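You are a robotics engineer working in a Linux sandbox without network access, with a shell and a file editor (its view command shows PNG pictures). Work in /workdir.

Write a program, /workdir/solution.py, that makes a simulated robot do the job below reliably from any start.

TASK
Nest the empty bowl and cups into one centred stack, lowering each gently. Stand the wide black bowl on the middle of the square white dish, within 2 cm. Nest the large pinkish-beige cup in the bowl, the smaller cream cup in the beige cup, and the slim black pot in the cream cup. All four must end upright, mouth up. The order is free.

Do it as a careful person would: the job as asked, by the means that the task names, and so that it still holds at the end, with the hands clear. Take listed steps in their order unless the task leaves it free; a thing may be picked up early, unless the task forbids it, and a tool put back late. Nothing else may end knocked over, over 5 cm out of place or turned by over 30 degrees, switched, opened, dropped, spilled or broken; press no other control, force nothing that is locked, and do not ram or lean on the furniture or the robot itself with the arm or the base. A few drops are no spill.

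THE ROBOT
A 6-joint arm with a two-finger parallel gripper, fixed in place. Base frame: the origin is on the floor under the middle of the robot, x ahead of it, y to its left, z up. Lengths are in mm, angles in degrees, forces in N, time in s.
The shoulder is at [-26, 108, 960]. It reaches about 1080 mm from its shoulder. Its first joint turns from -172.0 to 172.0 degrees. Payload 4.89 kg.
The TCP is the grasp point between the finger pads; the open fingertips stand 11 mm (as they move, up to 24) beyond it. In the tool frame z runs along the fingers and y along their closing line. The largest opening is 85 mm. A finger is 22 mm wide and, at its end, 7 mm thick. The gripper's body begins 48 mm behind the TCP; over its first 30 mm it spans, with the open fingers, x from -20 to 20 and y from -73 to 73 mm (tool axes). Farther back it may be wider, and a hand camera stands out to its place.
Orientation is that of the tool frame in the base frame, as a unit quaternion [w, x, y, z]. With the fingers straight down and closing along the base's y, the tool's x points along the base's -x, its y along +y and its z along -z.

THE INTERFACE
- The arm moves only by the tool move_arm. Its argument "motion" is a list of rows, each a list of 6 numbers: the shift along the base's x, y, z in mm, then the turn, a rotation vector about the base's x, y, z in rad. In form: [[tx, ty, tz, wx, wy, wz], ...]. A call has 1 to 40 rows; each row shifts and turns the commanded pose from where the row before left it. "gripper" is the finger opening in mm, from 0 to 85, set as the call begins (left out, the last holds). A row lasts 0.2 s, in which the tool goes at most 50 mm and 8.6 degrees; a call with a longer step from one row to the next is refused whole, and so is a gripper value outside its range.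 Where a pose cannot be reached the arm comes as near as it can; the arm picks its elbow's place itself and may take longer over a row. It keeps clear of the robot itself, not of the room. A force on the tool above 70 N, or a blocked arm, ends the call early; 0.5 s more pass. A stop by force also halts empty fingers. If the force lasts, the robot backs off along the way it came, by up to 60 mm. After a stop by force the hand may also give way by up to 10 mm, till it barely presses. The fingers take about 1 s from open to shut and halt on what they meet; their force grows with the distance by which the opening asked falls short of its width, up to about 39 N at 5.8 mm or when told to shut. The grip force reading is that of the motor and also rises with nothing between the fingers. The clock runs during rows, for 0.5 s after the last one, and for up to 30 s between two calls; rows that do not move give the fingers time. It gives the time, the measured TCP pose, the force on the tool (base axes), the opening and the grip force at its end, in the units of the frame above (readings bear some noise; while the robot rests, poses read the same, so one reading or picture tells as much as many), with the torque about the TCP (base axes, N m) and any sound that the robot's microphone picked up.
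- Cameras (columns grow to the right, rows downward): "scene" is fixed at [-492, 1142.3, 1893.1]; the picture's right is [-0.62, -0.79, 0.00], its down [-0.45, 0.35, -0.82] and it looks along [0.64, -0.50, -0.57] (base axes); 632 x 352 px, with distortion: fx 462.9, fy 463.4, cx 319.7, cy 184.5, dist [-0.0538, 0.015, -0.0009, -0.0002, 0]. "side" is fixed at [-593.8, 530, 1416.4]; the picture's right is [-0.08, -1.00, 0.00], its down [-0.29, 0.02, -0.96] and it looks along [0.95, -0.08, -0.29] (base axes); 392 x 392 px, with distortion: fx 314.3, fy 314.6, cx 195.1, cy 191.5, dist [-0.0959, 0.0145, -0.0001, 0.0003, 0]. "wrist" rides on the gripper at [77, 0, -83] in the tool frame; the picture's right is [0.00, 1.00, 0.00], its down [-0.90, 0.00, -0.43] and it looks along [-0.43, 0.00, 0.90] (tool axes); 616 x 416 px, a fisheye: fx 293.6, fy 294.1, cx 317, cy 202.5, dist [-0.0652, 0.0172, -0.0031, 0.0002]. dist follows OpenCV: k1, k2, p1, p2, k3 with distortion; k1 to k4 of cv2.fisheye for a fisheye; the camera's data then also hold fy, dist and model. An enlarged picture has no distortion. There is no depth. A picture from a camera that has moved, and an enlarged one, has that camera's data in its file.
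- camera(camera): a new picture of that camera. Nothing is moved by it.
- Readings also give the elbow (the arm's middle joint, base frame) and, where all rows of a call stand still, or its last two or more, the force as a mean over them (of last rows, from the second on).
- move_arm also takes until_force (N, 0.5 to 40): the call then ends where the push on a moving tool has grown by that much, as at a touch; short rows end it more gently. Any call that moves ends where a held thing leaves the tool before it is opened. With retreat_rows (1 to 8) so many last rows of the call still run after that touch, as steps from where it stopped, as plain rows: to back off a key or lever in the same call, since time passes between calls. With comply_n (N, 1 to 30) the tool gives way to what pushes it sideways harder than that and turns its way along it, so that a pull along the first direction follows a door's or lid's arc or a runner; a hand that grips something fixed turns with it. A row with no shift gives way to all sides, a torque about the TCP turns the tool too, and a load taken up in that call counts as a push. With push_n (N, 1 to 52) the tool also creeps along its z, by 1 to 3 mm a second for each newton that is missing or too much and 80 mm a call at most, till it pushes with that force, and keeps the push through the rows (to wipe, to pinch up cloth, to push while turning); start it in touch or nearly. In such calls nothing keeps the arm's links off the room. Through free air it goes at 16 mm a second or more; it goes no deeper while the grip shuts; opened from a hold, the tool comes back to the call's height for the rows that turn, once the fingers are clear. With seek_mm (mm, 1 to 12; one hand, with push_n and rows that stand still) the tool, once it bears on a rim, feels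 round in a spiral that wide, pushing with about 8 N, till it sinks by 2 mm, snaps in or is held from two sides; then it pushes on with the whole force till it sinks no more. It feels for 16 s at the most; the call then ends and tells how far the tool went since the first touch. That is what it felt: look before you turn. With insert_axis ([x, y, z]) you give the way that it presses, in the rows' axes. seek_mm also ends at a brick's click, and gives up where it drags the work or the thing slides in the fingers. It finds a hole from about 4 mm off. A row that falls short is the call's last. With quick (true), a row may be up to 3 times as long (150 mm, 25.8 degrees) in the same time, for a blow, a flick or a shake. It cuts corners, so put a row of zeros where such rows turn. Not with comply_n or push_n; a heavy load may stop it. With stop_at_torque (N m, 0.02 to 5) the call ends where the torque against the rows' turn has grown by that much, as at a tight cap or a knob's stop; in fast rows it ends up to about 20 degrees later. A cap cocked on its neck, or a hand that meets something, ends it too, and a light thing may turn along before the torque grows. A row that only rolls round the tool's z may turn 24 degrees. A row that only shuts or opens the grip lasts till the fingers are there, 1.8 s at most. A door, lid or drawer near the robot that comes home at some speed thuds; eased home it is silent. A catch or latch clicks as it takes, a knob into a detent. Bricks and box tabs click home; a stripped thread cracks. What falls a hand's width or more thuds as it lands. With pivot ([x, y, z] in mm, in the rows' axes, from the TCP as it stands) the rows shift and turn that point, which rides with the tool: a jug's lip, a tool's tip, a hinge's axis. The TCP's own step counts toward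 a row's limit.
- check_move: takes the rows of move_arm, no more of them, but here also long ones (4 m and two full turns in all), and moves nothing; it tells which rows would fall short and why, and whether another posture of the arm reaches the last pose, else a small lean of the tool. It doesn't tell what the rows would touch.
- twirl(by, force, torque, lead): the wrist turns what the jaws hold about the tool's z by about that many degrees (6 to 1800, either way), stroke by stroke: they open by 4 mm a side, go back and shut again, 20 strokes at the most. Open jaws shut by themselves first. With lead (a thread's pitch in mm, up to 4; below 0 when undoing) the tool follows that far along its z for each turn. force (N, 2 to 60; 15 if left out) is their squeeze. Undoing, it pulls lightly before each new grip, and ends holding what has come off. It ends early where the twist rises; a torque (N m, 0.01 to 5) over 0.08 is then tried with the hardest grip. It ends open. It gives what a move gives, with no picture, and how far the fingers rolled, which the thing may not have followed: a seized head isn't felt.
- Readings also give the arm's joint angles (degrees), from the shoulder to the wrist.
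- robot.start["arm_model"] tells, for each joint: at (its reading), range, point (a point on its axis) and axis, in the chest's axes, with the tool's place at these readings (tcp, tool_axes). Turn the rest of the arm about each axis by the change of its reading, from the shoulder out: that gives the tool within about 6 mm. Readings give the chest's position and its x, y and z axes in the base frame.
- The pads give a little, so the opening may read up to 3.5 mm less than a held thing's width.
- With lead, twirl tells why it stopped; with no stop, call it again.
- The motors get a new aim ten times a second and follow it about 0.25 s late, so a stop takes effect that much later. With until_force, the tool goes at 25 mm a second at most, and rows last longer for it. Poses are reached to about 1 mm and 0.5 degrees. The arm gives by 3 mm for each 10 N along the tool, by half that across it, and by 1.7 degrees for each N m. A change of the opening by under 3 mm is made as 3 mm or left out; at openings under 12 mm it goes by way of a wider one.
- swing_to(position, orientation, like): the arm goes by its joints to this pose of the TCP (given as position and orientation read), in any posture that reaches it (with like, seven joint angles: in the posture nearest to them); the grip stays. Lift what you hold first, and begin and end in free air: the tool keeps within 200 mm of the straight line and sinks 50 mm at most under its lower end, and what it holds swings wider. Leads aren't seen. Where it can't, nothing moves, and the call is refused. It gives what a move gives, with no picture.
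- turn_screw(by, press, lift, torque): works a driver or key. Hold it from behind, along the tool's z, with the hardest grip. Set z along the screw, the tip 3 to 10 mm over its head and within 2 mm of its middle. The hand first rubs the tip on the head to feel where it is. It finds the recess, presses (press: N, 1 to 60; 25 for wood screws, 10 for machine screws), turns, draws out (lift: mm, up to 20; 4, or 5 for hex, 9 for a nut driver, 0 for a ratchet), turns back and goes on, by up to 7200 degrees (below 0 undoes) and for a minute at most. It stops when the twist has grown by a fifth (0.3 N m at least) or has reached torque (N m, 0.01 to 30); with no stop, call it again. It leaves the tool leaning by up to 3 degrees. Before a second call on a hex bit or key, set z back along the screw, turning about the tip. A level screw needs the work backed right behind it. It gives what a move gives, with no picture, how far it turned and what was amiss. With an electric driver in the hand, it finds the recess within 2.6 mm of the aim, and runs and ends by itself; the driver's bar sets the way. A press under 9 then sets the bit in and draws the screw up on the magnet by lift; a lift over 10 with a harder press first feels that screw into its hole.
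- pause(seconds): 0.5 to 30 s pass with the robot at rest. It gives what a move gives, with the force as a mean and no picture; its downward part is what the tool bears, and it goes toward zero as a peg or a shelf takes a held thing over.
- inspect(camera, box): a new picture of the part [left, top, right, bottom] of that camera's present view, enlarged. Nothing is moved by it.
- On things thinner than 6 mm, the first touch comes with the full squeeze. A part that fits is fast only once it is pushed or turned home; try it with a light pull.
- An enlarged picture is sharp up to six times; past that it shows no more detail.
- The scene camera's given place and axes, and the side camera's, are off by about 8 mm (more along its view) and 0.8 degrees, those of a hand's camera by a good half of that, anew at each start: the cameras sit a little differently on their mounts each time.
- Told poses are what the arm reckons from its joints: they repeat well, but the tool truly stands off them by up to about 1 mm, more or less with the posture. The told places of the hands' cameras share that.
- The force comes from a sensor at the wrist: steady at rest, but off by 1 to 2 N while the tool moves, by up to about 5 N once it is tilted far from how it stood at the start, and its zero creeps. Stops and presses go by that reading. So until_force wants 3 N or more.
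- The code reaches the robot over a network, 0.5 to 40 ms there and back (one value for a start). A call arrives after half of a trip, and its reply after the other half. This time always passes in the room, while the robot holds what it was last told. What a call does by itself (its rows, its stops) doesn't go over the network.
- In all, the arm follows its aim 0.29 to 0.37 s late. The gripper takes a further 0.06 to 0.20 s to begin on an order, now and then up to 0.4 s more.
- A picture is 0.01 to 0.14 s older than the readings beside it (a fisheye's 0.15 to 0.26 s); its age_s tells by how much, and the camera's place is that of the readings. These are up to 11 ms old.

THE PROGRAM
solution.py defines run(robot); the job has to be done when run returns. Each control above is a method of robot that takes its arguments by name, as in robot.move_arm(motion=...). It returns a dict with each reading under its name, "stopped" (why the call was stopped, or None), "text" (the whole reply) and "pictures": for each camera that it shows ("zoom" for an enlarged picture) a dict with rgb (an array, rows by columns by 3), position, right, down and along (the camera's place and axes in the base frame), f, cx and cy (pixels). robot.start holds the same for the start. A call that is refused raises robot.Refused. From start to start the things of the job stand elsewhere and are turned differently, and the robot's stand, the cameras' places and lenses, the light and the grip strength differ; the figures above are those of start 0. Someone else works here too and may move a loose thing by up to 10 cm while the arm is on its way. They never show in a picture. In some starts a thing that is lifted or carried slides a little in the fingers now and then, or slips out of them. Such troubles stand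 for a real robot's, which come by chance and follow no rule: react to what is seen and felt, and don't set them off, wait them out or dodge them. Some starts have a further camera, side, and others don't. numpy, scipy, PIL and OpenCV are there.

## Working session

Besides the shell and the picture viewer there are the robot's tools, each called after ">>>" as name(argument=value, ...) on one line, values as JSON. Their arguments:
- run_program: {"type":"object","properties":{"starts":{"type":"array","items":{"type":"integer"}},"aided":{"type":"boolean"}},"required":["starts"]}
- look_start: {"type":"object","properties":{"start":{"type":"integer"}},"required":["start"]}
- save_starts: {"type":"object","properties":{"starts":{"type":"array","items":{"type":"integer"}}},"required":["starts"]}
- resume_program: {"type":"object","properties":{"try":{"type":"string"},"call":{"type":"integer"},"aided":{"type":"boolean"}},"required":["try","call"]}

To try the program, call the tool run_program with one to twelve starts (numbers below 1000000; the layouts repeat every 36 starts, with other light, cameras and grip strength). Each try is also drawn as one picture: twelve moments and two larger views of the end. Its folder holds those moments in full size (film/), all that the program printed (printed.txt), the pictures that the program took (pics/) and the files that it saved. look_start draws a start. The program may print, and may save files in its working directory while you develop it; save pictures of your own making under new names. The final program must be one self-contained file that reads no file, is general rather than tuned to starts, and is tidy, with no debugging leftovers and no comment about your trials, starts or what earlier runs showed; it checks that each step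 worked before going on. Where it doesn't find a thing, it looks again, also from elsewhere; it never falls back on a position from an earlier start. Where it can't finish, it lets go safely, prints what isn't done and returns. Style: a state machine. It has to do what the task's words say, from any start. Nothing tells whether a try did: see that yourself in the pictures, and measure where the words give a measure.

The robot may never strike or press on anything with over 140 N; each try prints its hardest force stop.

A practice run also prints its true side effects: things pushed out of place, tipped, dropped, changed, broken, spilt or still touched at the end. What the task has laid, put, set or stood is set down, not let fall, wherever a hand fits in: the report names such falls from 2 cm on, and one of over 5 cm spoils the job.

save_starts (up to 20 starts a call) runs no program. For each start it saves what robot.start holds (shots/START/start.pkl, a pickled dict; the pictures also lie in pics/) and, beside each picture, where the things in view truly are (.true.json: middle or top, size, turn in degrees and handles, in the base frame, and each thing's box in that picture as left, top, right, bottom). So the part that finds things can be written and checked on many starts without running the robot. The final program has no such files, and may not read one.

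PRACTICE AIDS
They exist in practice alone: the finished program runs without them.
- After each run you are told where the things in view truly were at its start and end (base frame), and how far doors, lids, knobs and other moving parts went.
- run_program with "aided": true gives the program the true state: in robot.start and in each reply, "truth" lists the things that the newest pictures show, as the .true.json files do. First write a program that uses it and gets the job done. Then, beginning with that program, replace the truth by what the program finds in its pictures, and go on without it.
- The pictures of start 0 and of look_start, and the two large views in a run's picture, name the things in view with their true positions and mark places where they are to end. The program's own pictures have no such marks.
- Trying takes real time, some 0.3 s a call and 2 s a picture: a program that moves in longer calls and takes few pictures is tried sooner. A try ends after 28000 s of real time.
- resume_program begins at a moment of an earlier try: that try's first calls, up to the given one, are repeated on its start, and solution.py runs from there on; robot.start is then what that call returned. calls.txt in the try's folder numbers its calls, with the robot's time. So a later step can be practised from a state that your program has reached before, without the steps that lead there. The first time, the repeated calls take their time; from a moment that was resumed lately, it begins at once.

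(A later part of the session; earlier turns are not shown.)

>>> run_program(starts=[0,1,5,18], aided=true)

```text
start 0: the program ran to its end; ended at 582 s after 248 calls; force stops 0; side effects: none; picture: runs/008_start0/film.png
truly, at the start (base frame, mm): tint bowl middle [549.0, 799.0, 910.0], turned 42.0 degrees; pill dish middle [522.0, 438.0, 887.0], turned 49.0 degrees; brush cup middle [497.0, 244.0, 928.0], turned 72.0 degrees; tint bowl top [549.0, 799.0, 885.0], turned 42.0 degrees; dosing cup middle [429.0, -43.0, 918.0], turned 147.0 degrees; brush cup top [497.0, 244.0, 885.0], turned 72.0 degrees; brush pot middle [494.0, 958.0, 930.0], turned -54.0 degrees; dosing cup top [429.0, -43.0, 885.0], turned 147.0 degrees
truly, at the end (base frame, mm): tint bowl middle [523.0, 438.0, 914.0], turned -28.0 degrees; pill dish middle [522.0, 438.0, 887.0], turned 49.0 degrees; brush cup middle [525.0, 438.0, 937.0], turned 71.0 degrees; tint bowl top [523.0, 438.0, 889.0], turned -28.0 degrees; dosing cup middle [524.0, 439.0, 932.0], turned 144.0 degrees; brush cup top [525.0, 438.0, 894.0], turned 71.0 degrees; brush pot middle [494.0, 958.0, 930.0], turned -54.0 degrees; dosing cup top [524.0, 439.0, 899.0], turned 144.0 degrees
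truly, parts that move: nail lamp start button slides from 0 (shut) to 3 (open) mm: -0 at the start, -0 to -0 on the way, -0 at the end; felt bit turns from 0 (shut) to 360 (open) degrees: -0 at the start, -0 to -0 on the way, -0 at the end; nail buffer switch slides from 0 (shut) to 13 (open) mm: 0 at the start, 0 to 0 on the way, 0 at the end; powder compact lid turns from 0 (shut) to 125 (open) degrees: -0 at the start, -0 to -0 on the way, -0 at the end; brush washer start button slides from 0 (shut) to 3 (open) mm: -0 at the start, -0 to -0 on the way, -0 at the end; heated hair brush switch slides from 0 (shut) to 13 (open) mm: -0 at the start, -0 to -0 on the way, -0 at the end; hair dryer switch slides from 0 (shut) to 13 (open) mm: 0 at the start, 0 to 0 on the way, 0 at the end; safety outlet reset button slides from 0 (shut) to 3 (open) mm: -0 at the start, -0 to -0 on the way, -0 at the end

start 1: the program ran to its end; ended at 476 s after 181 calls; force stops 0; side effects: dose cup tipped; dose cup was dropped, not set down; picture: runs/008_start1/film.png
truly, at the start (base frame, mm): tint bowl middle [427.0, 646.0, 910.0], turned -93.0 degrees; pill dish middle [581.0, 425.0, 887.0], turned 93.0 degrees; brush cup middle [433.0, 163.0, 928.0], turned -126.0 degrees; tint bowl top [427.0, 646.0, 885.0], turned -93.0 degrees; dosing cup middle [413.0, 258.0, 918.0], turned 81.0 degrees; brush cup top [433.0, 163.0, 885.0], turned -126.0 degrees; brush pot middle [619.0, 750.0, 930.0], turned 2.0 degrees; dosing cup top [413.0, 258.0, 885.0], turned 81.0 degrees
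truly, at the end (base frame, mm): tint bowl middle [581.0, 424.0, 914.0], turned -111.0 degrees; pill dish middle [581.0, 425.0, 887.0], turned 93.0 degrees; brush cup middle [582.0, 425.0, 937.0], turned -110.0 degrees; tint bowl top [581.0, 424.0, 889.0], turned -111.0 degrees; dosing cup middle [619.0, 525.0, 905.0], turned 165.0 degrees; brush cup top [582.0, 425.0, 894.0], turned -110.0 degrees; brush pot middle [619.0, 750.0, 930.0], turned 2.0 degrees; dosing cup top [612.0, 493.0, 904.0], turned 165.0 degrees
truly, parts that move: nail lamp start button slides from 0 (shut) to 3 (open) mm: -0 at the start, -0 to -0 on the way, -0 at the end; felt bit turns from 0 (shut) to 360 (open) degrees: -0 at the start, -0 to -0 on the way, -0 at the end; nail buffer switch slides from 0 (shut) to 13 (open) mm: 0 at the start, 0 to 0 on the way, 0 at the end; powder compact lid turns from 0 (shut) to 125 (open) degrees: -0 at the start, -0 to -0 on the way, -0 at the end; make-up mirror head turns from 0 (shut) to 30 (open) degrees: 0 at the start, 0 to 0 on the way, 0 at the end; brush washer start button slides from 0 (shut) to 3 (open) mm: -0 at the start, -0 to -0 on the way, -0 at the end; scrub disc turns from 0 (shut) to 360 (open) degrees: -0 at the start, -0 to -0 on the way, -0 at the end; heated hair brush switch slides from 0 (shut) to 13 (open) mm: -0 at the start, -0 to -0 on the way, -0 at the end

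start 5: the program ran to its end; ended at 504 s after 247 calls; force stops 0; side effects: none; picture: runs/008_start5/film.png
truly, at the start (base frame, mm): tint bowl middle [503.0, 516.0, 910.0], turned 165.0 degrees; pill dish middle [619.0, 306.0, 887.0], turned -108.0 degrees; brush cup middle [483.0, -33.0, 928.0], turned -144.0 degrees; tint bowl top [503.0, 516.0, 885.0], turned 165.0 degrees; dosing cup middle [465.0, 165.0, 918.0], turned 106.0 degrees; brush cup top [483.0, -33.0, 885.0], turned -144.0 degrees; brush pot middle [642.0, 771.0, 930.0], turned -131.0 degrees; dosing cup top [465.0, 165.0, 885.0], turned 106.0 degrees
truly, at the end (base frame, mm): tint bowl middle [619.0, 305.0, 914.0], turned 137.0 degrees; pill dish middle [619.0, 306.0, 887.0], turned -108.0 degrees; brush cup middle [620.0, 303.0, 937.0], turned -159.0 degrees; tint bowl top [619.0, 305.0, 889.0], turned 137.0 degrees; dosing cup middle [621.0, 303.0, 932.0], turned 174.0 degrees; brush cup top [620.0, 303.0, 894.0], turned -159.0 degrees; brush pot middle [621.0, 303.0, 949.0], turned -149.0 degrees; dosing cup top [621.0, 303.0, 899.0], turned 174.0 degrees; nail buffer switch middle [748.0, 244.0, 911.0], slid to 0.0 (shut 0.0, open 13.0); felt bit middle [748.0, 362.0, 893.0], turned to -0.0 degrees (shut 0.0, open 360.0); nail buffer middle [748.0, 273.0, 893.0], turned -90.0 degrees; make-up mirror head middle [978.0, 380.0, 1090.0], turned to 0.0 degrees (shut 0.0, open 30.0); press-on nail holder middle [728.0, 480.0, 894.0], turned -90.0 degrees; press-on nail holder middle [783.0, 480.0, 894.0], turned -90.0 degrees; powder compact lid middle [853.0, 230.0, 895.0], turned to -0.0 degrees (shut 0.0, open 125.0); nail lamp start button middle [743.0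, 615.0, 968.0], slid to -0.0 (shut 0.0, open 3.0)
truly, parts that move: safety outlet test button slides from 0 (shut) to 3 (open) mm: -0 at the start, -0 to -0 on the way, -0 at the end; safety outlet reset button slides from 0 (shut) to 3 (open) mm: -0 at the start, -0 to -0 on the way, -0 at the end; heated hair brush switch slides from 0 (shut) to 13 (open) mm: -0 at the start, -0 to -0 on the way, -0 at the end; nail buffer switch slides from 0 (shut) to 13 (open) mm: 0 at the start, 0 to 0 on the way, 0 at the end; powder compact lid turns from 0 (shut) to 125 (open) degrees: -0 at the start, -0 to -0 on the way, -0 at the end; brush washer start button slides from 0 (shut) to 3 (open) mm: -0 at the start, -0 to -0 on the way, -0 at the end; felt bit turns from 0 (shut) to 360 (open) degrees: -0 at the start, -0 to -0 on the way, -0 at the end; nail lamp start button slides from 0 (shut) to 3 (open) mm: -0 at the start, -0 to -0 on the way, -0 at the end

start 18: the program ran to its end; ended at 280 s after 78 calls; force stops 0; side effects: tint bowl was dropped, not set down; picture: runs/008_start18/film.png
truly, at the start (base frame, mm): tint bowl middle [943.0, 46.0, 910.0], turned -116.0 degrees; pill dish middle [703.0, 28.0, 887.0], turned 44.0 degrees; brush cup middle [528.0, -212.0, 928.0], turned 51.0 degrees; tint bowl top [943.0, 46.0, 885.0], turned -116.0 degrees; dosing cup middle [314.0, -492.0, 918.0], turned -49.0 degrees; brush cup top [528.0, -212.0, 885.0], turned 51.0 degrees; brush pot middle [1085.0, 155.0, 930.0], turned -71.0 degrees; dosing cup top [314.0, -492.0, 885.0], turned -49.0 degrees; heated hair brush switch middle [479.0, -579.0, 916.0], slid to -0.0 (shut 0.0, open 13.0); heated hair brush middle [543.0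, -515.0, 901.0], turned -135.0 degrees
truly, at the end (base frame, mm): tint bowl middle [208.0, 1032.0, 30.0], turned -132.0 degrees; pill dish middle [703.0, 28.0, 887.0], turned 44.0 degrees; brush cup middle [528.0, -212.0, 928.0], turned 51.0 degrees; tint bowl top [208.0, 1032.0, 5.0], turned -132.0 degrees; dosing cup middle [314.0, -492.0, 918.0], turned -49.0 degrees; brush cup top [528.0, -212.0, 885.0], turned 51.0 degrees; brush pot middle [1085.0, 155.0, 930.0], turned -71.0 degrees; dosing cup top [314.0, -492.0, 885.0], turned -49.0 degrees
truly, parts that move: heated hair brush switch slides from 0 (shut) to 13 (open) mm: -0 at the start, -0 to -0 on the way, -0 at the end; brush washer start button slides from 0 (shut) to 3 (open) mm: -0 at the start, -0 to -0 on the way, -0 at the end; nail buffer switch slides from 0 (shut) to 13 (open) mm: 0 at the start, 0 to 0 on the way, 0 at the end; felt bit turns from 0 (shut) to 360 (open) degrees: -0 at the start, -0 to -0 on the way, -0 at the end; powder compact lid turns from 0 (shut) to 125 (open) degrees: -0 at the start, -0 to -0 on the way, -0 at the end; nail lamp start button slides from 0 (shut) to 3 (open) mm: -0 at the start, -0 to -0 on the way, -0 at the end
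```

```bash
cd /workdir; cut -c1-200 runs/008_start0/log.txt | head -42; echo; cut -c1-200 runs/008_start18/log.txt
```

```text
[ 42.6] survey_blbowl     -> approach  p [ 389.4 -453.2 1141. ] op 85.3 cal [ -3.4   1.9 -10.4  -0.5   0.2   0.1] 888.8 dish[-2.4 -1.8] cup[-1.4 -1. ] cup[-1.4  0. ] bowl[-0.9 -2.2] pot[-1.9 -2.5] cpu
[ 73.6] approach_blbowl   -> grasp     p [499.  771.7 988.7] op 29.9 place err [-1.2 -1.   8.8] true [549. 799. 880.] tilt 0 cpu 0.3 
[ 78.2] grasp_blbowl      -> lift      p [503.7 774.3 950.3] op 2.7  cpu 0.0 
[ 84.4] lift_blbowl       -> carry     p [ 488.8  747.9 1082.9] op 2.7 held err [-0.5  0.1  8. ] depth 20 tilt 1 cpu 0.1 
[ 88.3] carry_blbowl      -> lower     p [ 559.1  506.7 1083.6] op 2.7 held err [-0.2  0.3  8.5] depth 20 tilt 1 support err [-0.7  0.8  8.8] cpu 0.3 
[103.5] lower_blbowl      -> check     p [ 479.6  476.6 1023.9] op 24.8  cpu 0.0 
The black bowl stands 2.4 mm from the middle of the white dish
[106.8] check_blbowl      -> approach  p [ 577.5  492.5 1092.9] op 24.8 place err [0.6 0.  8.8] true [523. 438. 884.] tilt 0 cpu 0.1 
[111.8] approach_becup    -> grasp     p [ 496.7  243.9 1014.9] op 85.3 place err [-0.7  0.2  8.8] true [497. 244. 880.] tilt 0 cpu 0.2 
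[116.4] grasp_becup       -> lift      p [496.7 243.9 972.7] op 68.3  cpu 0.0 
[122.6] lift_becup        -> carry     p [ 496.8  244.2 1103.9] op 68.3 held err [-0.2  0.6  8.2] depth 27 tilt 0 cpu 0.1 
[126.1] carry_becup       -> lower     p [ 600.2  436.  1104. ] op 68.3 held err [ 0.2 -0.3  8.6] depth 27 tilt 0 support err [ 0.3 -0.2  8.8] cpu 0.2 
[140.6] lower_becup       -> check     p [ 523.5  437.6 1052.3] op 85.3  cpu 0.0 
The beige cup stands 1.5 mm from the middle of the black bowl
[144.1] check_becup       -> approach  p [ 579.6  491.2 1098.1] op 85.3 place err [-0.4  0.5  8.8] true [525. 438. 889.] tilt 0 cpu 0.1 
[151.5] approach_crcup    -> grasp     p [ 428.3  -43.  1003.6] op 9.9 place err [-0.4  0.5  8.8] true [429. -43. 880.] tilt 0 cpu 0.2 
[155.7] grasp_crcup       -> lift      p [428.1 -41.8 972. ] op 25.8  cpu 0.0 
[157.9] lift_crcup        -> recover   p [428.4 -42.2 996.7] op 25.8 held err [-0.1 -0.9 33.5] depth 15 tilt 0 cpu 0.1 
The cream cup has slipped
[161.3] recover_crcup     -> search    p [428.4 -42.2 996.6] op 25.8  cpu 0.0 
[174.6] search_crcup      -> approach  p [ 437.9  -43.7 1129.2] op 25.8 place err [-2.4  0.6  8.8] true [429. -42. 880.] tilt 0 cpu 0.4 
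[180.6] approach_crcup    -> grasp     p [ 427.6  -41.4 1003.9] op 9.9 place err [-0.6  0.6  8.8] true [429. -42. 880.] tilt 0 cpu 0.2 
[185.0] grasp_crcup       -> lift      p [429.1 -41.4 971.8] op 25.8  cpu 0.0 
[187.2] lift_crcup        -> recover   p [428.8 -41.3 996.9] op 25.8 held err [-0.9 -0.3 33.9] depth 15 tilt 0 cpu 0.1 
The cream cup has slipped
[190.6] recover_crcup     -> search    p [428.9 -41.3 996.9] op 25.8  cpu 0.0 
[203.9] search_crcup      -> approach  p [ 437.9  -42.6 1129.5] op 25.8 place err [-2.8 -0.   8.8] true [429. -41. 880.] tilt 0 cpu 0.4 
[209.9] approach_crcup    -> grasp     p [ 428.3  -41.1 1002.3] op 9.9 place err [-0.6 -0.   8.8] true [429. -41. 880.] tilt 0 cpu 0.2 
[214.3] grasp_crcup       -> lift      p [428.3 -41.1 973. ] op 25.8  cpu 0.0 
[216.6] lift_crcup        -> recover   p [428.3 -41.1 998. ] op 25.8 held err [-0.6 -0.  33.8] depth 14 tilt 0 cpu 0.1 
The cream cup has slipped
[219.9] recover_crcup     -> search    p [428.3 -41.1 997.9] op 25.8  cpu 0.0 
[233.2] search_crcup      -> approach  p [ 438.5  -42.6 1129.2] op 25.8 place err [-2.8  0.2  8.8] true [429. -41. 880.] tilt 0 cpu 0.4 
[239.3] approach_crcup    -> grasp     p [ 428.3  -41.4 1003.4] op 9.9 place err [-0.8  0.2  8.8] true [429. -41. 880.] tilt 0 cpu 0.2 
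[243.4] grasp_crcup       -> lift      p [428.2 -40.5 971.7] op 25.8  cpu 0.0 
[245.7] lift_crcup        -> recover   p [428.7 -40.5 997. ] op 25.8 held err [-0.3  0.2 34.1] depth 15 tilt 0 cpu 0.1 
The cream cup has slipped
[249.1] recover_crcup     -> search    p [428.7 -40.5 997. ] op 25.8  cpu 0.0 
[262.4] search_crcup      -> approach  p [ 437.6  -42.3 1129. ] op 25.8 place err [-2.8  1.   8.8] true [429. -41. 880.] tilt 0 cpu 0.4 
[268.4] approach_crcup    -> grasp     p [ 428.1  -40.1 1003. ] op 9.9 place err [-1.1  0.7  8.8] true [429. -41. 880.] tilt 0 cpu 0.2 
[272.6] grasp_crcup       -> lift      p [428.6 -40.1 972.3] op 25.8  cpu 0.0 
[274.8] lift_crcup        -> recover   p [428.4 -40.  997.3] op 25.8 held err [-0.3 -1.2 33.8] depth 15 tilt 0 cpu 0.1 

[ 39.4] survey_blbowl     -> approach  p [ 288.4  512.  1139.3] op 85.2 cal [ -0.    5.6 -10.2   0.3  -0.2   0.1] 893.3 dish[-2.9  0.2] cup[-2.7  1.2] cup[-1.4  3.2] bowl[-2.7 -1.5] pot[-2.2 -2.3] cpu
[ 72.6] approach_blbowl   -> grasp     p [925.1  99.6 993. ] op 30.5 place err [-1.7  2.2 13.3] true [943.  46. 880.] tilt 0 cpu 0.3 
[ 77.2] grasp_blbowl      -> lift      p [926.   96.  955.1] op 5.2  cpu 0.0 
[ 83.4] lift_blbowl       -> carry     p [ 891.1   92.8 1088.7] op 5.2 held err [-0.3  2.1 13. ] depth 19 tilt 1 cpu 0.1 
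[ 85.8] carry_blbowl      -> lower     p [ 776.1   54.2 1087.3] op 5.2 held err [ 0.9  1.5 12.6] depth 18 tilt 1 support err [ 0.8  2.2 13.3] cpu 0.3 
[ 87.7] lower_blbowl      -> recover   p [ 704.    78.5 1088.9] op 0.0  cpu 0.0 stopped in row 6: the held thing left the tool; the commanded pose is 
The black bowl has slipped
[ 91.0] recover_blbowl    -> check     p [ 704.2   78.4 1088.8] op 0.0  cpu 0.0 
[ 92.6] check_blbowl      -> search    p [ 780.3   33.9 1096.9] op 0.0 place err [  496.  -1001.3   893.3] true [ 208. 1032.    0.] tilt 0 cpu 0.0 
[104.0] search_blbowl     -> survey    p [ 643.8   27.3 1132.3] op 0.0 place err [  496.  -1001.3   893.3] true [ 208. 1032.    0.] tilt 0 cpu 0.1 
Looking again for the black bowl
[145.2] survey_blbowl     -> survey    p [ 203.4  500.8 1151.9] op 0.0 cal [ -0.    5.6 -10.2   0.3  -0.2   0.1] 893.3 dish[-3.7 -0.3] cup[-2.9  1.2] cup[-2.2  2. ] pot[-4.4 -2. ] cpu 25.2 
Looking again for the black bowl
[213.2] survey_blbowl     -> survey    p [ 300.6 -415.3 1152.7] op 0.0 cal [ -0.    5.6 -10.2   0.3  -0.2   0.1] 893.3 dish[-4.7  0.7] cup[-3.2  1.5] cup[-1.9  3. ] pot[-4.4 -1.5] cpu 25.1 
Stopped, because I cannot find the black bowl. Not nested: black bowl, beige cup, cream cup, black pot
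```

```bash
cd /workdir; cut -c1-200 runs/008_start1/log.txt; echo; cut -c1-170 runs/008_start5/log.txt | tail -n +19
```

```text
[ 42.8] survey_blbowl     -> approach  p [ 389.  -452.9 1138.8] op 85.2 cal [ -5.6   4.4 -12.6  -0.1  -0.    0.3] 887.2 dish[-2.8 -1.2] cup[-1.6 -0.2] cup[-1.6 -0.8] bowl[-1.3 -1.8] pot[-2.1 -1.8] cpu
[ 72.0] approach_blbowl   -> grasp     p [378.9 673.4 986.3] op 30.5 place err [-1.3  0.5  7.2] true [427. 646. 880.] tilt 0 cpu 0.3 
[ 76.6] grasp_blbowl      -> lift      p [382.5 671.2 949.3] op 5.2  cpu 0.0 
[ 82.9] lift_blbowl       -> carry     p [ 381.8  671.1 1080.6] op 5.2 held err [-0.9  0.9  7.6] depth 20 tilt 1 cpu 0.1 
[ 87.2] carry_blbowl      -> lower     p [ 623.1  490.7 1080.4] op 5.2 held err [-1.   1.3  7.2] depth 21 tilt 1 support err [-0.8  1.2  7.2] cpu 0.2 
[102.5] lower_blbowl      -> check     p [ 541.5  468.1 1022.9] op 24.8  cpu 0.0 
The black bowl stands 2.1 mm from the middle of the white dish
[105.8] check_blbowl      -> approach  p [ 639.6  474.1 1091.2] op 24.8 place err [ 0.7 -0.2  7.2] true [581. 425. 884.] tilt 0 cpu 0.1 
[111.5] approach_becup    -> grasp     p [ 433.2  163.  1014. ] op 85.2 place err [-0.1  0.2  7.2] true [433. 163. 880.] tilt 0 cpu 0.2 
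[116.1] grasp_becup       -> lift      p [433.2 163.1 970.3] op 69.2  cpu 0.0 
[122.4] lift_becup        -> carry     p [ 433.4  163.  1100.1] op 69.2 held err [ 0.1 -0.1  6.7] depth 28 tilt 0 cpu 0.1 
[127.1] carry_becup       -> lower     p [ 657.8  417.2 1099.6] op 69.2 held err [0.1 0.5 7.5] depth 28 tilt 0 support err [ 0.4 -0.5  7.2] cpu 0.2 
[141.7] lower_becup       -> check     p [ 582.2  424.4 1048.8] op 85.2  cpu 0.0 
The beige cup stands 0.9 mm from the middle of the black bowl
[145.4] check_becup       -> approach  p [ 641.   473.6 1096.5] op 85.2 place err [-0.1  0.2  7.2] true [582. 425. 889.] tilt 0 cpu 0.1 
[150.7] approach_crcup    -> grasp     p [ 412.4  256.7 1001.8] op 10.5 place err [-0.1  0.   7.2] true [413. 258. 880.] tilt 0 cpu 0.2 
[154.9] grasp_crcup       -> lift      p [413.4 258.6 971.1] op 26.5  cpu 0.0 
[161.2] lift_crcup        -> carry     p [ 413.1  258.6 1102. ] op 26.5 held err [0.8 0.5 6.6] depth 14 tilt 0 cpu 0.1 
[165.3] carry_crcup       -> lower     p [ 658.9  417.7 1102.1] op 26.5 held err [-0.  -0.3  7.2] depth 14 tilt 1 support err [0.2 0.  7.2] cpu 0.2 
[179.7] lower_crcup       -> check     p [ 583.   424.4 1054.5] op 9.5  cpu 0.0 
The cream cup does not sit well; taking it again
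[182.2] check_crcup       -> approach  p [ 641.6  473.3 1101.3] op 9.5 place err [-0.6  0.   7.2] true [582. 425. 894.] tilt 0 cpu 0.1 
[186.7] approach_crcup    -> grasp     p [ 581.8  425.2 1015.3] op 9.5 place err [-0.3  0.2  7.2] true [582. 425. 894.] tilt 0 cpu 0.2 
[190.9] grasp_crcup       -> lift      p [581.6 425.5 984.7] op 26.5  cpu 0.0 
[196.8] lift_crcup        -> carry     p [ 581.6  425.2 1099.6] op 26.5 held err [-1.1  0.3  7.6] depth 15 tilt 0 cpu 0.1 
[198.9] carry_crcup       -> lower     p [ 658.3  416.7 1149.9] op 26.5 held err [-0.1 -0.1  6.4] depth 14 tilt 0 support err [-0.1 -0.2  7.2] cpu 0.2 
[213.6] lower_crcup       -> check     p [ 580.6  423.9 1055.3] op 10.0  cpu 0.0 
The cream cup does not sit well; taking it again
[216.1] check_crcup       -> approach  p [ 641.3  473.4 1101.1] op 10.0 place err [-0.6  0.5  7.2] true [582. 425. 894.] tilt 0 cpu 0.1 
[220.7] approach_crcup    -> grasp     p [ 581.   425.  1015.6] op 9.5 place err [-0.3  0.2  7.2] true [582. 425. 894.] tilt 0 cpu 0.2 
[225.0] grasp_crcup       -> lift      p [582.  425.1 984.6] op 25.5  cpu 0.0 
The cream cup has slid in the fingers; taking it anew
[235.4] lift_crcup        -> approach  p [ 585.8  424.3 1060.2] op 9.5  cpu 0.1 
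[238.7] approach_crcup    -> grasp     p [ 582.2  424.8 1015.7] op 9.5 place err [0.4 0.2 7.2] true [582. 425. 894.] tilt 0 cpu 0.2 
[242.9] grasp_crcup       -> lift      p [582.3 425.9 984.5] op 25.5  cpu 0.0 
[248.8] lift_crcup        -> carry     p [ 582.2  426.  1100.8] op 25.5 held err [-0.2 -0.4  7.7] depth 15 tilt 0 cpu 0.1 
[251.3] carry_crcup       -> lower     p [ 641.5  473.3 1200.1] op 25.5 held err [0.3 0.7 7. ] depth 14 tilt 0 support err [0.2 0.  7.2] cpu 0.2 
The cream cup did not come to rest on its seat; looking again
[263.9] lower_crcup       -> carry     p [581.9 424.5 970.6] op 25.5  cpu 0.0 
[270.9] carry_crcup       -> recover   p [ 658.2  417.5 1101.9] op 25.5 held err [  39.3 -108.   152.8] depth 14 tilt 87 support err [0.2 0.  7.2] cpu 0.1 
The cream cup has slipped
[274.3] recover_crcup     -> search    p [ 658.1  417.6 1102. ] op 25.5  cpu 0.0 
[286.9] search_crcup      -> survey    p [ 609.5  383.  1126.7] op 25.5 place err [  39.2 -107.9   22.2] true [619. 525. 865.] tilt 87 cpu 0.4 
Looking again for the cream cup
[331.6] survey_crcup      -> survey    p [ 389.5 -453.2 1146.3] op 25.5 cal [ -5.6   4.4 -12.6  -0.1  -0.    0.3] 887.2 dish[-0.8  0.8] cup[0.2 0. ] bowl[0.7 0.2] pot[-2.3 -2.2] cpu 5.3 
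Looking again for the cream cup
[380.0] survey_crcup      -> survey    p [ 202.   499.7 1146.5] op 25.5 cal [ -5.6   4.4 -12.6  -0.1  -0.    0.3] 887.2 dish[-0.8  0.8] cup[0.2 0. ] bowl[0.7 0.2] pot[-2.1 -1.8] cpu 5.0 
Looking again for the cream cup
[427.7] survey_crcup      -> survey    p [ 300.5 -416.2 1146.8] op 25.5 cal [ -5.6   4.4 -12.6  -0.1  -0.    0.3] 887.2 dish[-0.8  0.8] cup[0.2 0. ] bowl[0.7 0.2] pot[-2.3 -2.2] cpu 5.5 
Stopped, because I cannot find the cream cup. Not nested: cream cup, black pot

[158.1] carry_becup       -> lower     p [ 693.4  283.3 1091.2] op 67.7 held err [ 0.7 -0.1  1.3] depth 41 tilt 3 support err [-0.3 -0.2 -0.6] cpu 0.2 
[172.4] lower_becup       -> check     p [ 618.   305.6 1030.2] op 84.8  cpu 0.0 
The beige cup stands 1.2 mm from the middle of the black bowl
[176.0] check_becup       -> approach  p [ 686.   342.5 1088.7] op 84.8 place err [-0.6 -0.2 -0.6] true [620. 304. 889.] tilt 0 cpu 0.1 
[180.9] approach_crcup    -> grasp     p [464.8 164.6 993.6] op 10.6 place err [-0.3  0.3 -0.6] true [465. 165. 880.] tilt 0 cpu 0.2 
[185.0] grasp_crcup       -> lift      p [464.7 165.3 963.2] op 26.4  cpu 0.0 
[191.1] lift_crcup        -> carry     p [ 464.6  165.3 1093.2] op 26.4 held err [-0.4  0.6 -0.3] depth 15 tilt 0 cpu 0.1 
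[194.9] carry_crcup       -> lower     p [ 696.6  301.4 1092.5] op 26.4 held err [-0.2  0.3  0.2] depth 15 tilt 0 support err [-0.1 -0.2 -0.6] cpu 0.2 
[209.1] lower_crcup       -> check     p [ 619.8  304.5 1046.5] op 9.9  cpu 0.0 
The cream cup does not sit well; taking it again
[211.1] check_crcup       -> approach  p [ 687.8  340.5 1093.2] op 9.9 place err [-0.1  0.1 -0.6] true [620. 304. 894.] tilt 0 cpu 0.1 
[215.2] approach_crcup    -> grasp     p [ 619.8  303.9 1007.9] op 9.9 place err [ 0.4  0.6 -0.6] true [620. 304. 894.] tilt 0 cpu 0.2 
[219.3] grasp_crcup       -> lift      p [620.8 305.3 977. ] op 25.7  cpu 0.0 
[224.8] lift_crcup        -> carry     p [ 620.4  305.6 1086.1] op 25.7 held err [-3.5  2.4  6.3] depth 21 tilt 0 cpu 0.1 
[226.8] carry_crcup       -> lower     p [ 697.4  301.6 1135.9] op 25.7 held err [0.  0.4 0.1] depth 15 tilt 1 support err [-0.3  0.1 -0.6] cpu 0.2 
[241.0] lower_crcup       -> check     p [ 619.9  304.5 1046.6] op 9.9  cpu 0.0 
The cream cup does not sit well; taking it again
[243.0] check_crcup       -> approach  p [ 687.6  340.9 1093.3] op 9.9 place err [-0.8  0.1 -0.6] true [620. 304. 894.] tilt 0 cpu 0.1 
[246.9] approach_crcup    -> grasp     p [ 619.6  303.5 1008.5] op 9.9 place err [-0.6  0.1 -0.6] true [620. 304. 894.] tilt 0 cpu 0.2 
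[251.0] grasp_crcup       -> lift      p [619.9 303.7 976.7] op 26.1  cpu 0.0 
[256.5] lift_crcup        -> carry     p [ 619.5  304.3 1082.2] op 26.1 held err [-8.5  1.9  9.9] depth 25 tilt 0 cpu 0.1 
[258.9] carry_crcup       -> lower     p [ 687.4  340.8 1183. ] op 26.1 held err [-0.4 -0.1  0.3] depth 16 tilt 0 support err [-0.6  0.1 -0.6] cpu 0.1 
[273.0] lower_crcup       -> check     p [ 620.5  304.2 1047.2] op 9.9  cpu 0.0 
The cream cup does not sit well; taking it again
[274.6] check_crcup       -> approach  p [ 687.1  340.5 1092.7] op 9.9 place err [-0.6  0.1 -0.6] true [620. 304. 894.] tilt 0 cpu 0.1 
[278.7] approach_crcup    -> grasp     p [ 620.6  304.5 1007.4] op 9.9 place err [ 0.4  0.1 -0.6] true [620. 304. 894.] tilt 0 cpu 0.2 
[282.8] grasp_crcup       -> lift      p [620.6 304.3 977.2] op 26.1  cpu 0.0 
The cream cup has slid in the fingers; taking it anew
[292.4] lift_crcup        -> approach  p [ 626.6  298.8 1062.2] op 9.9  cpu 0.1 
[295.6] approach_crcup    -> grasp     p [ 620.8  305.5 1008. ] op 9.9 place err [-0.3  0.3 -0.6] true [622. 305. 894.] tilt 0 cpu 0.2 
[299.7] grasp_crcup       -> lift      p [621.  305.6 976.6] op 25.7  cpu 0.0 
[305.2] lift_crcup        -> carry     p [ 621.3  305.5 1086.5] op 26.1 held err [-4.5  2.5 11.6] depth 21 tilt 1 cpu 0.1 
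[307.0] carry_crcup       -> lower     p [ 696.5  302.3 1086.5] op 26.1 held err [-0.1 -0.2 -0.2] depth 10 tilt 1 support err [-0.1  0.3 -0.6] cpu 0.2 
[322.4] lower_crcup       -> check     p [ 619.3  303.8 1052.2] op 10.6  cpu 0.0 
The cream cup does not sit well; taking it again
[324.4] check_crcup       -> approach  p [ 688.1  339.9 1092.9] op 10.6 place err [-0.3  0.3 -0.6] true [620. 303. 894.] tilt 0 cpu 0.1 
[328.3] approach_crcup    -> grasp     p [ 620.4  302.7 1007.7] op 10.6 place err [ 0.7  0.1 -0.6] true [620. 303. 894.] tilt 0 cpu 0.2 
[332.4] grasp_crcup       -> lift      p [620.8 302.9 976.9] op 26.1  cpu 0.0 
[337.9] lift_crcup        -> carry     p [ 620.5  303.4 1089.2] op 26.1 held err [-2.1  1.3  4.2] depth 19 tilt 0 cpu 0.1 
[340.0] carry_crcup       -> lower     p [ 696.8  300.5 1138.1] op 26.1 held err [-0.  -0.  -0.1] depth 15 tilt 1 support err [-0.3  0.3 -0.6] cpu 0.2 
[354.1] lower_crcup       -> check     p [ 621.8  303.2 1046.8] op 9.2  cpu 0.0 
The cream cup does not sit well; taking it again
[356.1] check_crcup       -> approach  p [ 687.3  339.5 1093.1] op 9.2 place err [-0.8  0.3 -0.6] true [620. 303. 894.] tilt 0 cpu 0.1 
[360.0] approach_crcup    -> grasp     p [ 619.9  302.9 1008.4] op 9.2 place err [-0.1  0.1 -0.6] true [620. 303. 894.] tilt 0 cpu 0.2 
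[364.1] grasp_crcup       -> lift      p [620.2 303.1 977. ] op 26.1  cpu 0.0 
[369.6] lift_crcup        -> carry     p [ 619.6  303.1 1085.5] op 26.1 held err [-3.9  0.1  5.4] depth 21 tilt 0 cpu 0.1 
[372.1] carry_crcup       -> lower     p [ 687.7  340.1 1186.6] op 26.1 held err [-0.3  0.3  0.5] depth 15 tilt 1 support err [-0.3  0.3 -0.6] cpu 0.1 
[386.4] lower_crcup       -> check     p [ 620.6  303.4 1047. ] op 9.9  cpu 0.0 
The cream cup does not sit well; taking it again
[388.0] check_crcup       -> approach  p [ 687.3  339.5 1093.4] op 9.9 place err [-0.6  0.1 -0.6] true [620. 305. 894.] tilt 0 cpu 0.1 
[392.1] approach_crcup    -> grasp     p [ 620.3  305.5 1007.5] op 9.9 place err [ 0.2  0.1 -0.6] true [620. 305. 894.] tilt 0 cpu 0.2 
[396.2] grasp_crcup       -> lift      p [620.8 304.4 976.6] op 26.1  cpu 0.0 
[401.7] lift_crcup        -> carry     p [ 620.2  304.5 1082.9] op 26.1 held err [-8.7  4.2  8.7] depth 24 tilt 1 cpu 0.1 
[403.5] carry_crcup       -> lower     p [ 697.   301.4 1084.1] op 26.1 held err [-0.2  0.4  0.3] depth 16 tilt 1 support err [-0.1  0.6 -0.6] cpu 0.2 
[419.0] lower_crcup       -> check     p [ 619.1  302.2 1046.2] op 9.9  cpu 0.0 
The cream cup stands 0.8 mm from the middle of the beige cup
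[422.2] check_crcup       -> approach  p [ 687.4  340.3 1094.1] op 9.9 place err [-0.3  0.3 -0.6] true [621. 303. 894.] tilt 0 cpu 0.1 
[427.9] approach_blpot    -> grasp     p [ 614.6  758.3 1017.3] op 79.9 place err [-0.1 -0.4 -0.6] true [642. 771. 880.] tilt 0 cpu 0.2 
[433.5] grasp_blpot       -> lift      p [637.  768.5 960. ] op 42.2  cpu 0.0 
[439.6] lift_blpot        -> stage     p [ 622.2  748.  1090. ] op 42.2 held err [ 0.1  0.1 -0.1] depth 40 tilt 0 cpu 0.1 
[464.7] stage_blpot       -> approach  p [ 444.3  -29.8 1024.1] op 79.9  cpu 0.2 
[469.9] approach_blpot    -> grasp     p [ 482.3  -32.3 1017.7] op 66.0 place err [-0.3  0.1 -0.6] true [482. -32. 880.] tilt 0 cpu 0.2 
[474.2] grasp_blpot       -> lift      p [481.5 -31.5 987.1] op 42.2  cpu 0.0 
[480.3] lift_blpot        -> carry     p [ 481.   -31.7 1115.9] op 41.9 held err [-0.1  0.1 -0. ] depth 15 tilt 0 cpu 0.1 
[486.1] carry_blpot       -> lower     p [ 697.7  301.1 1116. ] op 41.9 held err [-1.1  0.6  0.3] depth 15 tilt 0 support err [-0.3  0.3 -0.6] cpu 0.2 
[499.7] lower_blpot       -> check     p [ 621.3  303.5 1074.9] op 56.1  cpu 0.0 
The black pot stands 0.4 mm from the middle of the cream cup
[501.5] check_blpot       -> finish    p [ 688.1  339.7 1098.9] op 56.1 place err [-0.1  0.6 -0.6] true [621. 303. 899.] tilt 0 cpu 0.1 
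Done: the bowl, both cups and the pot are nested on the dish
[503.6] finish_blpot      -> None      p [ 687.9  339.6 1179.2] op 56.1  cpu 0.0 
```

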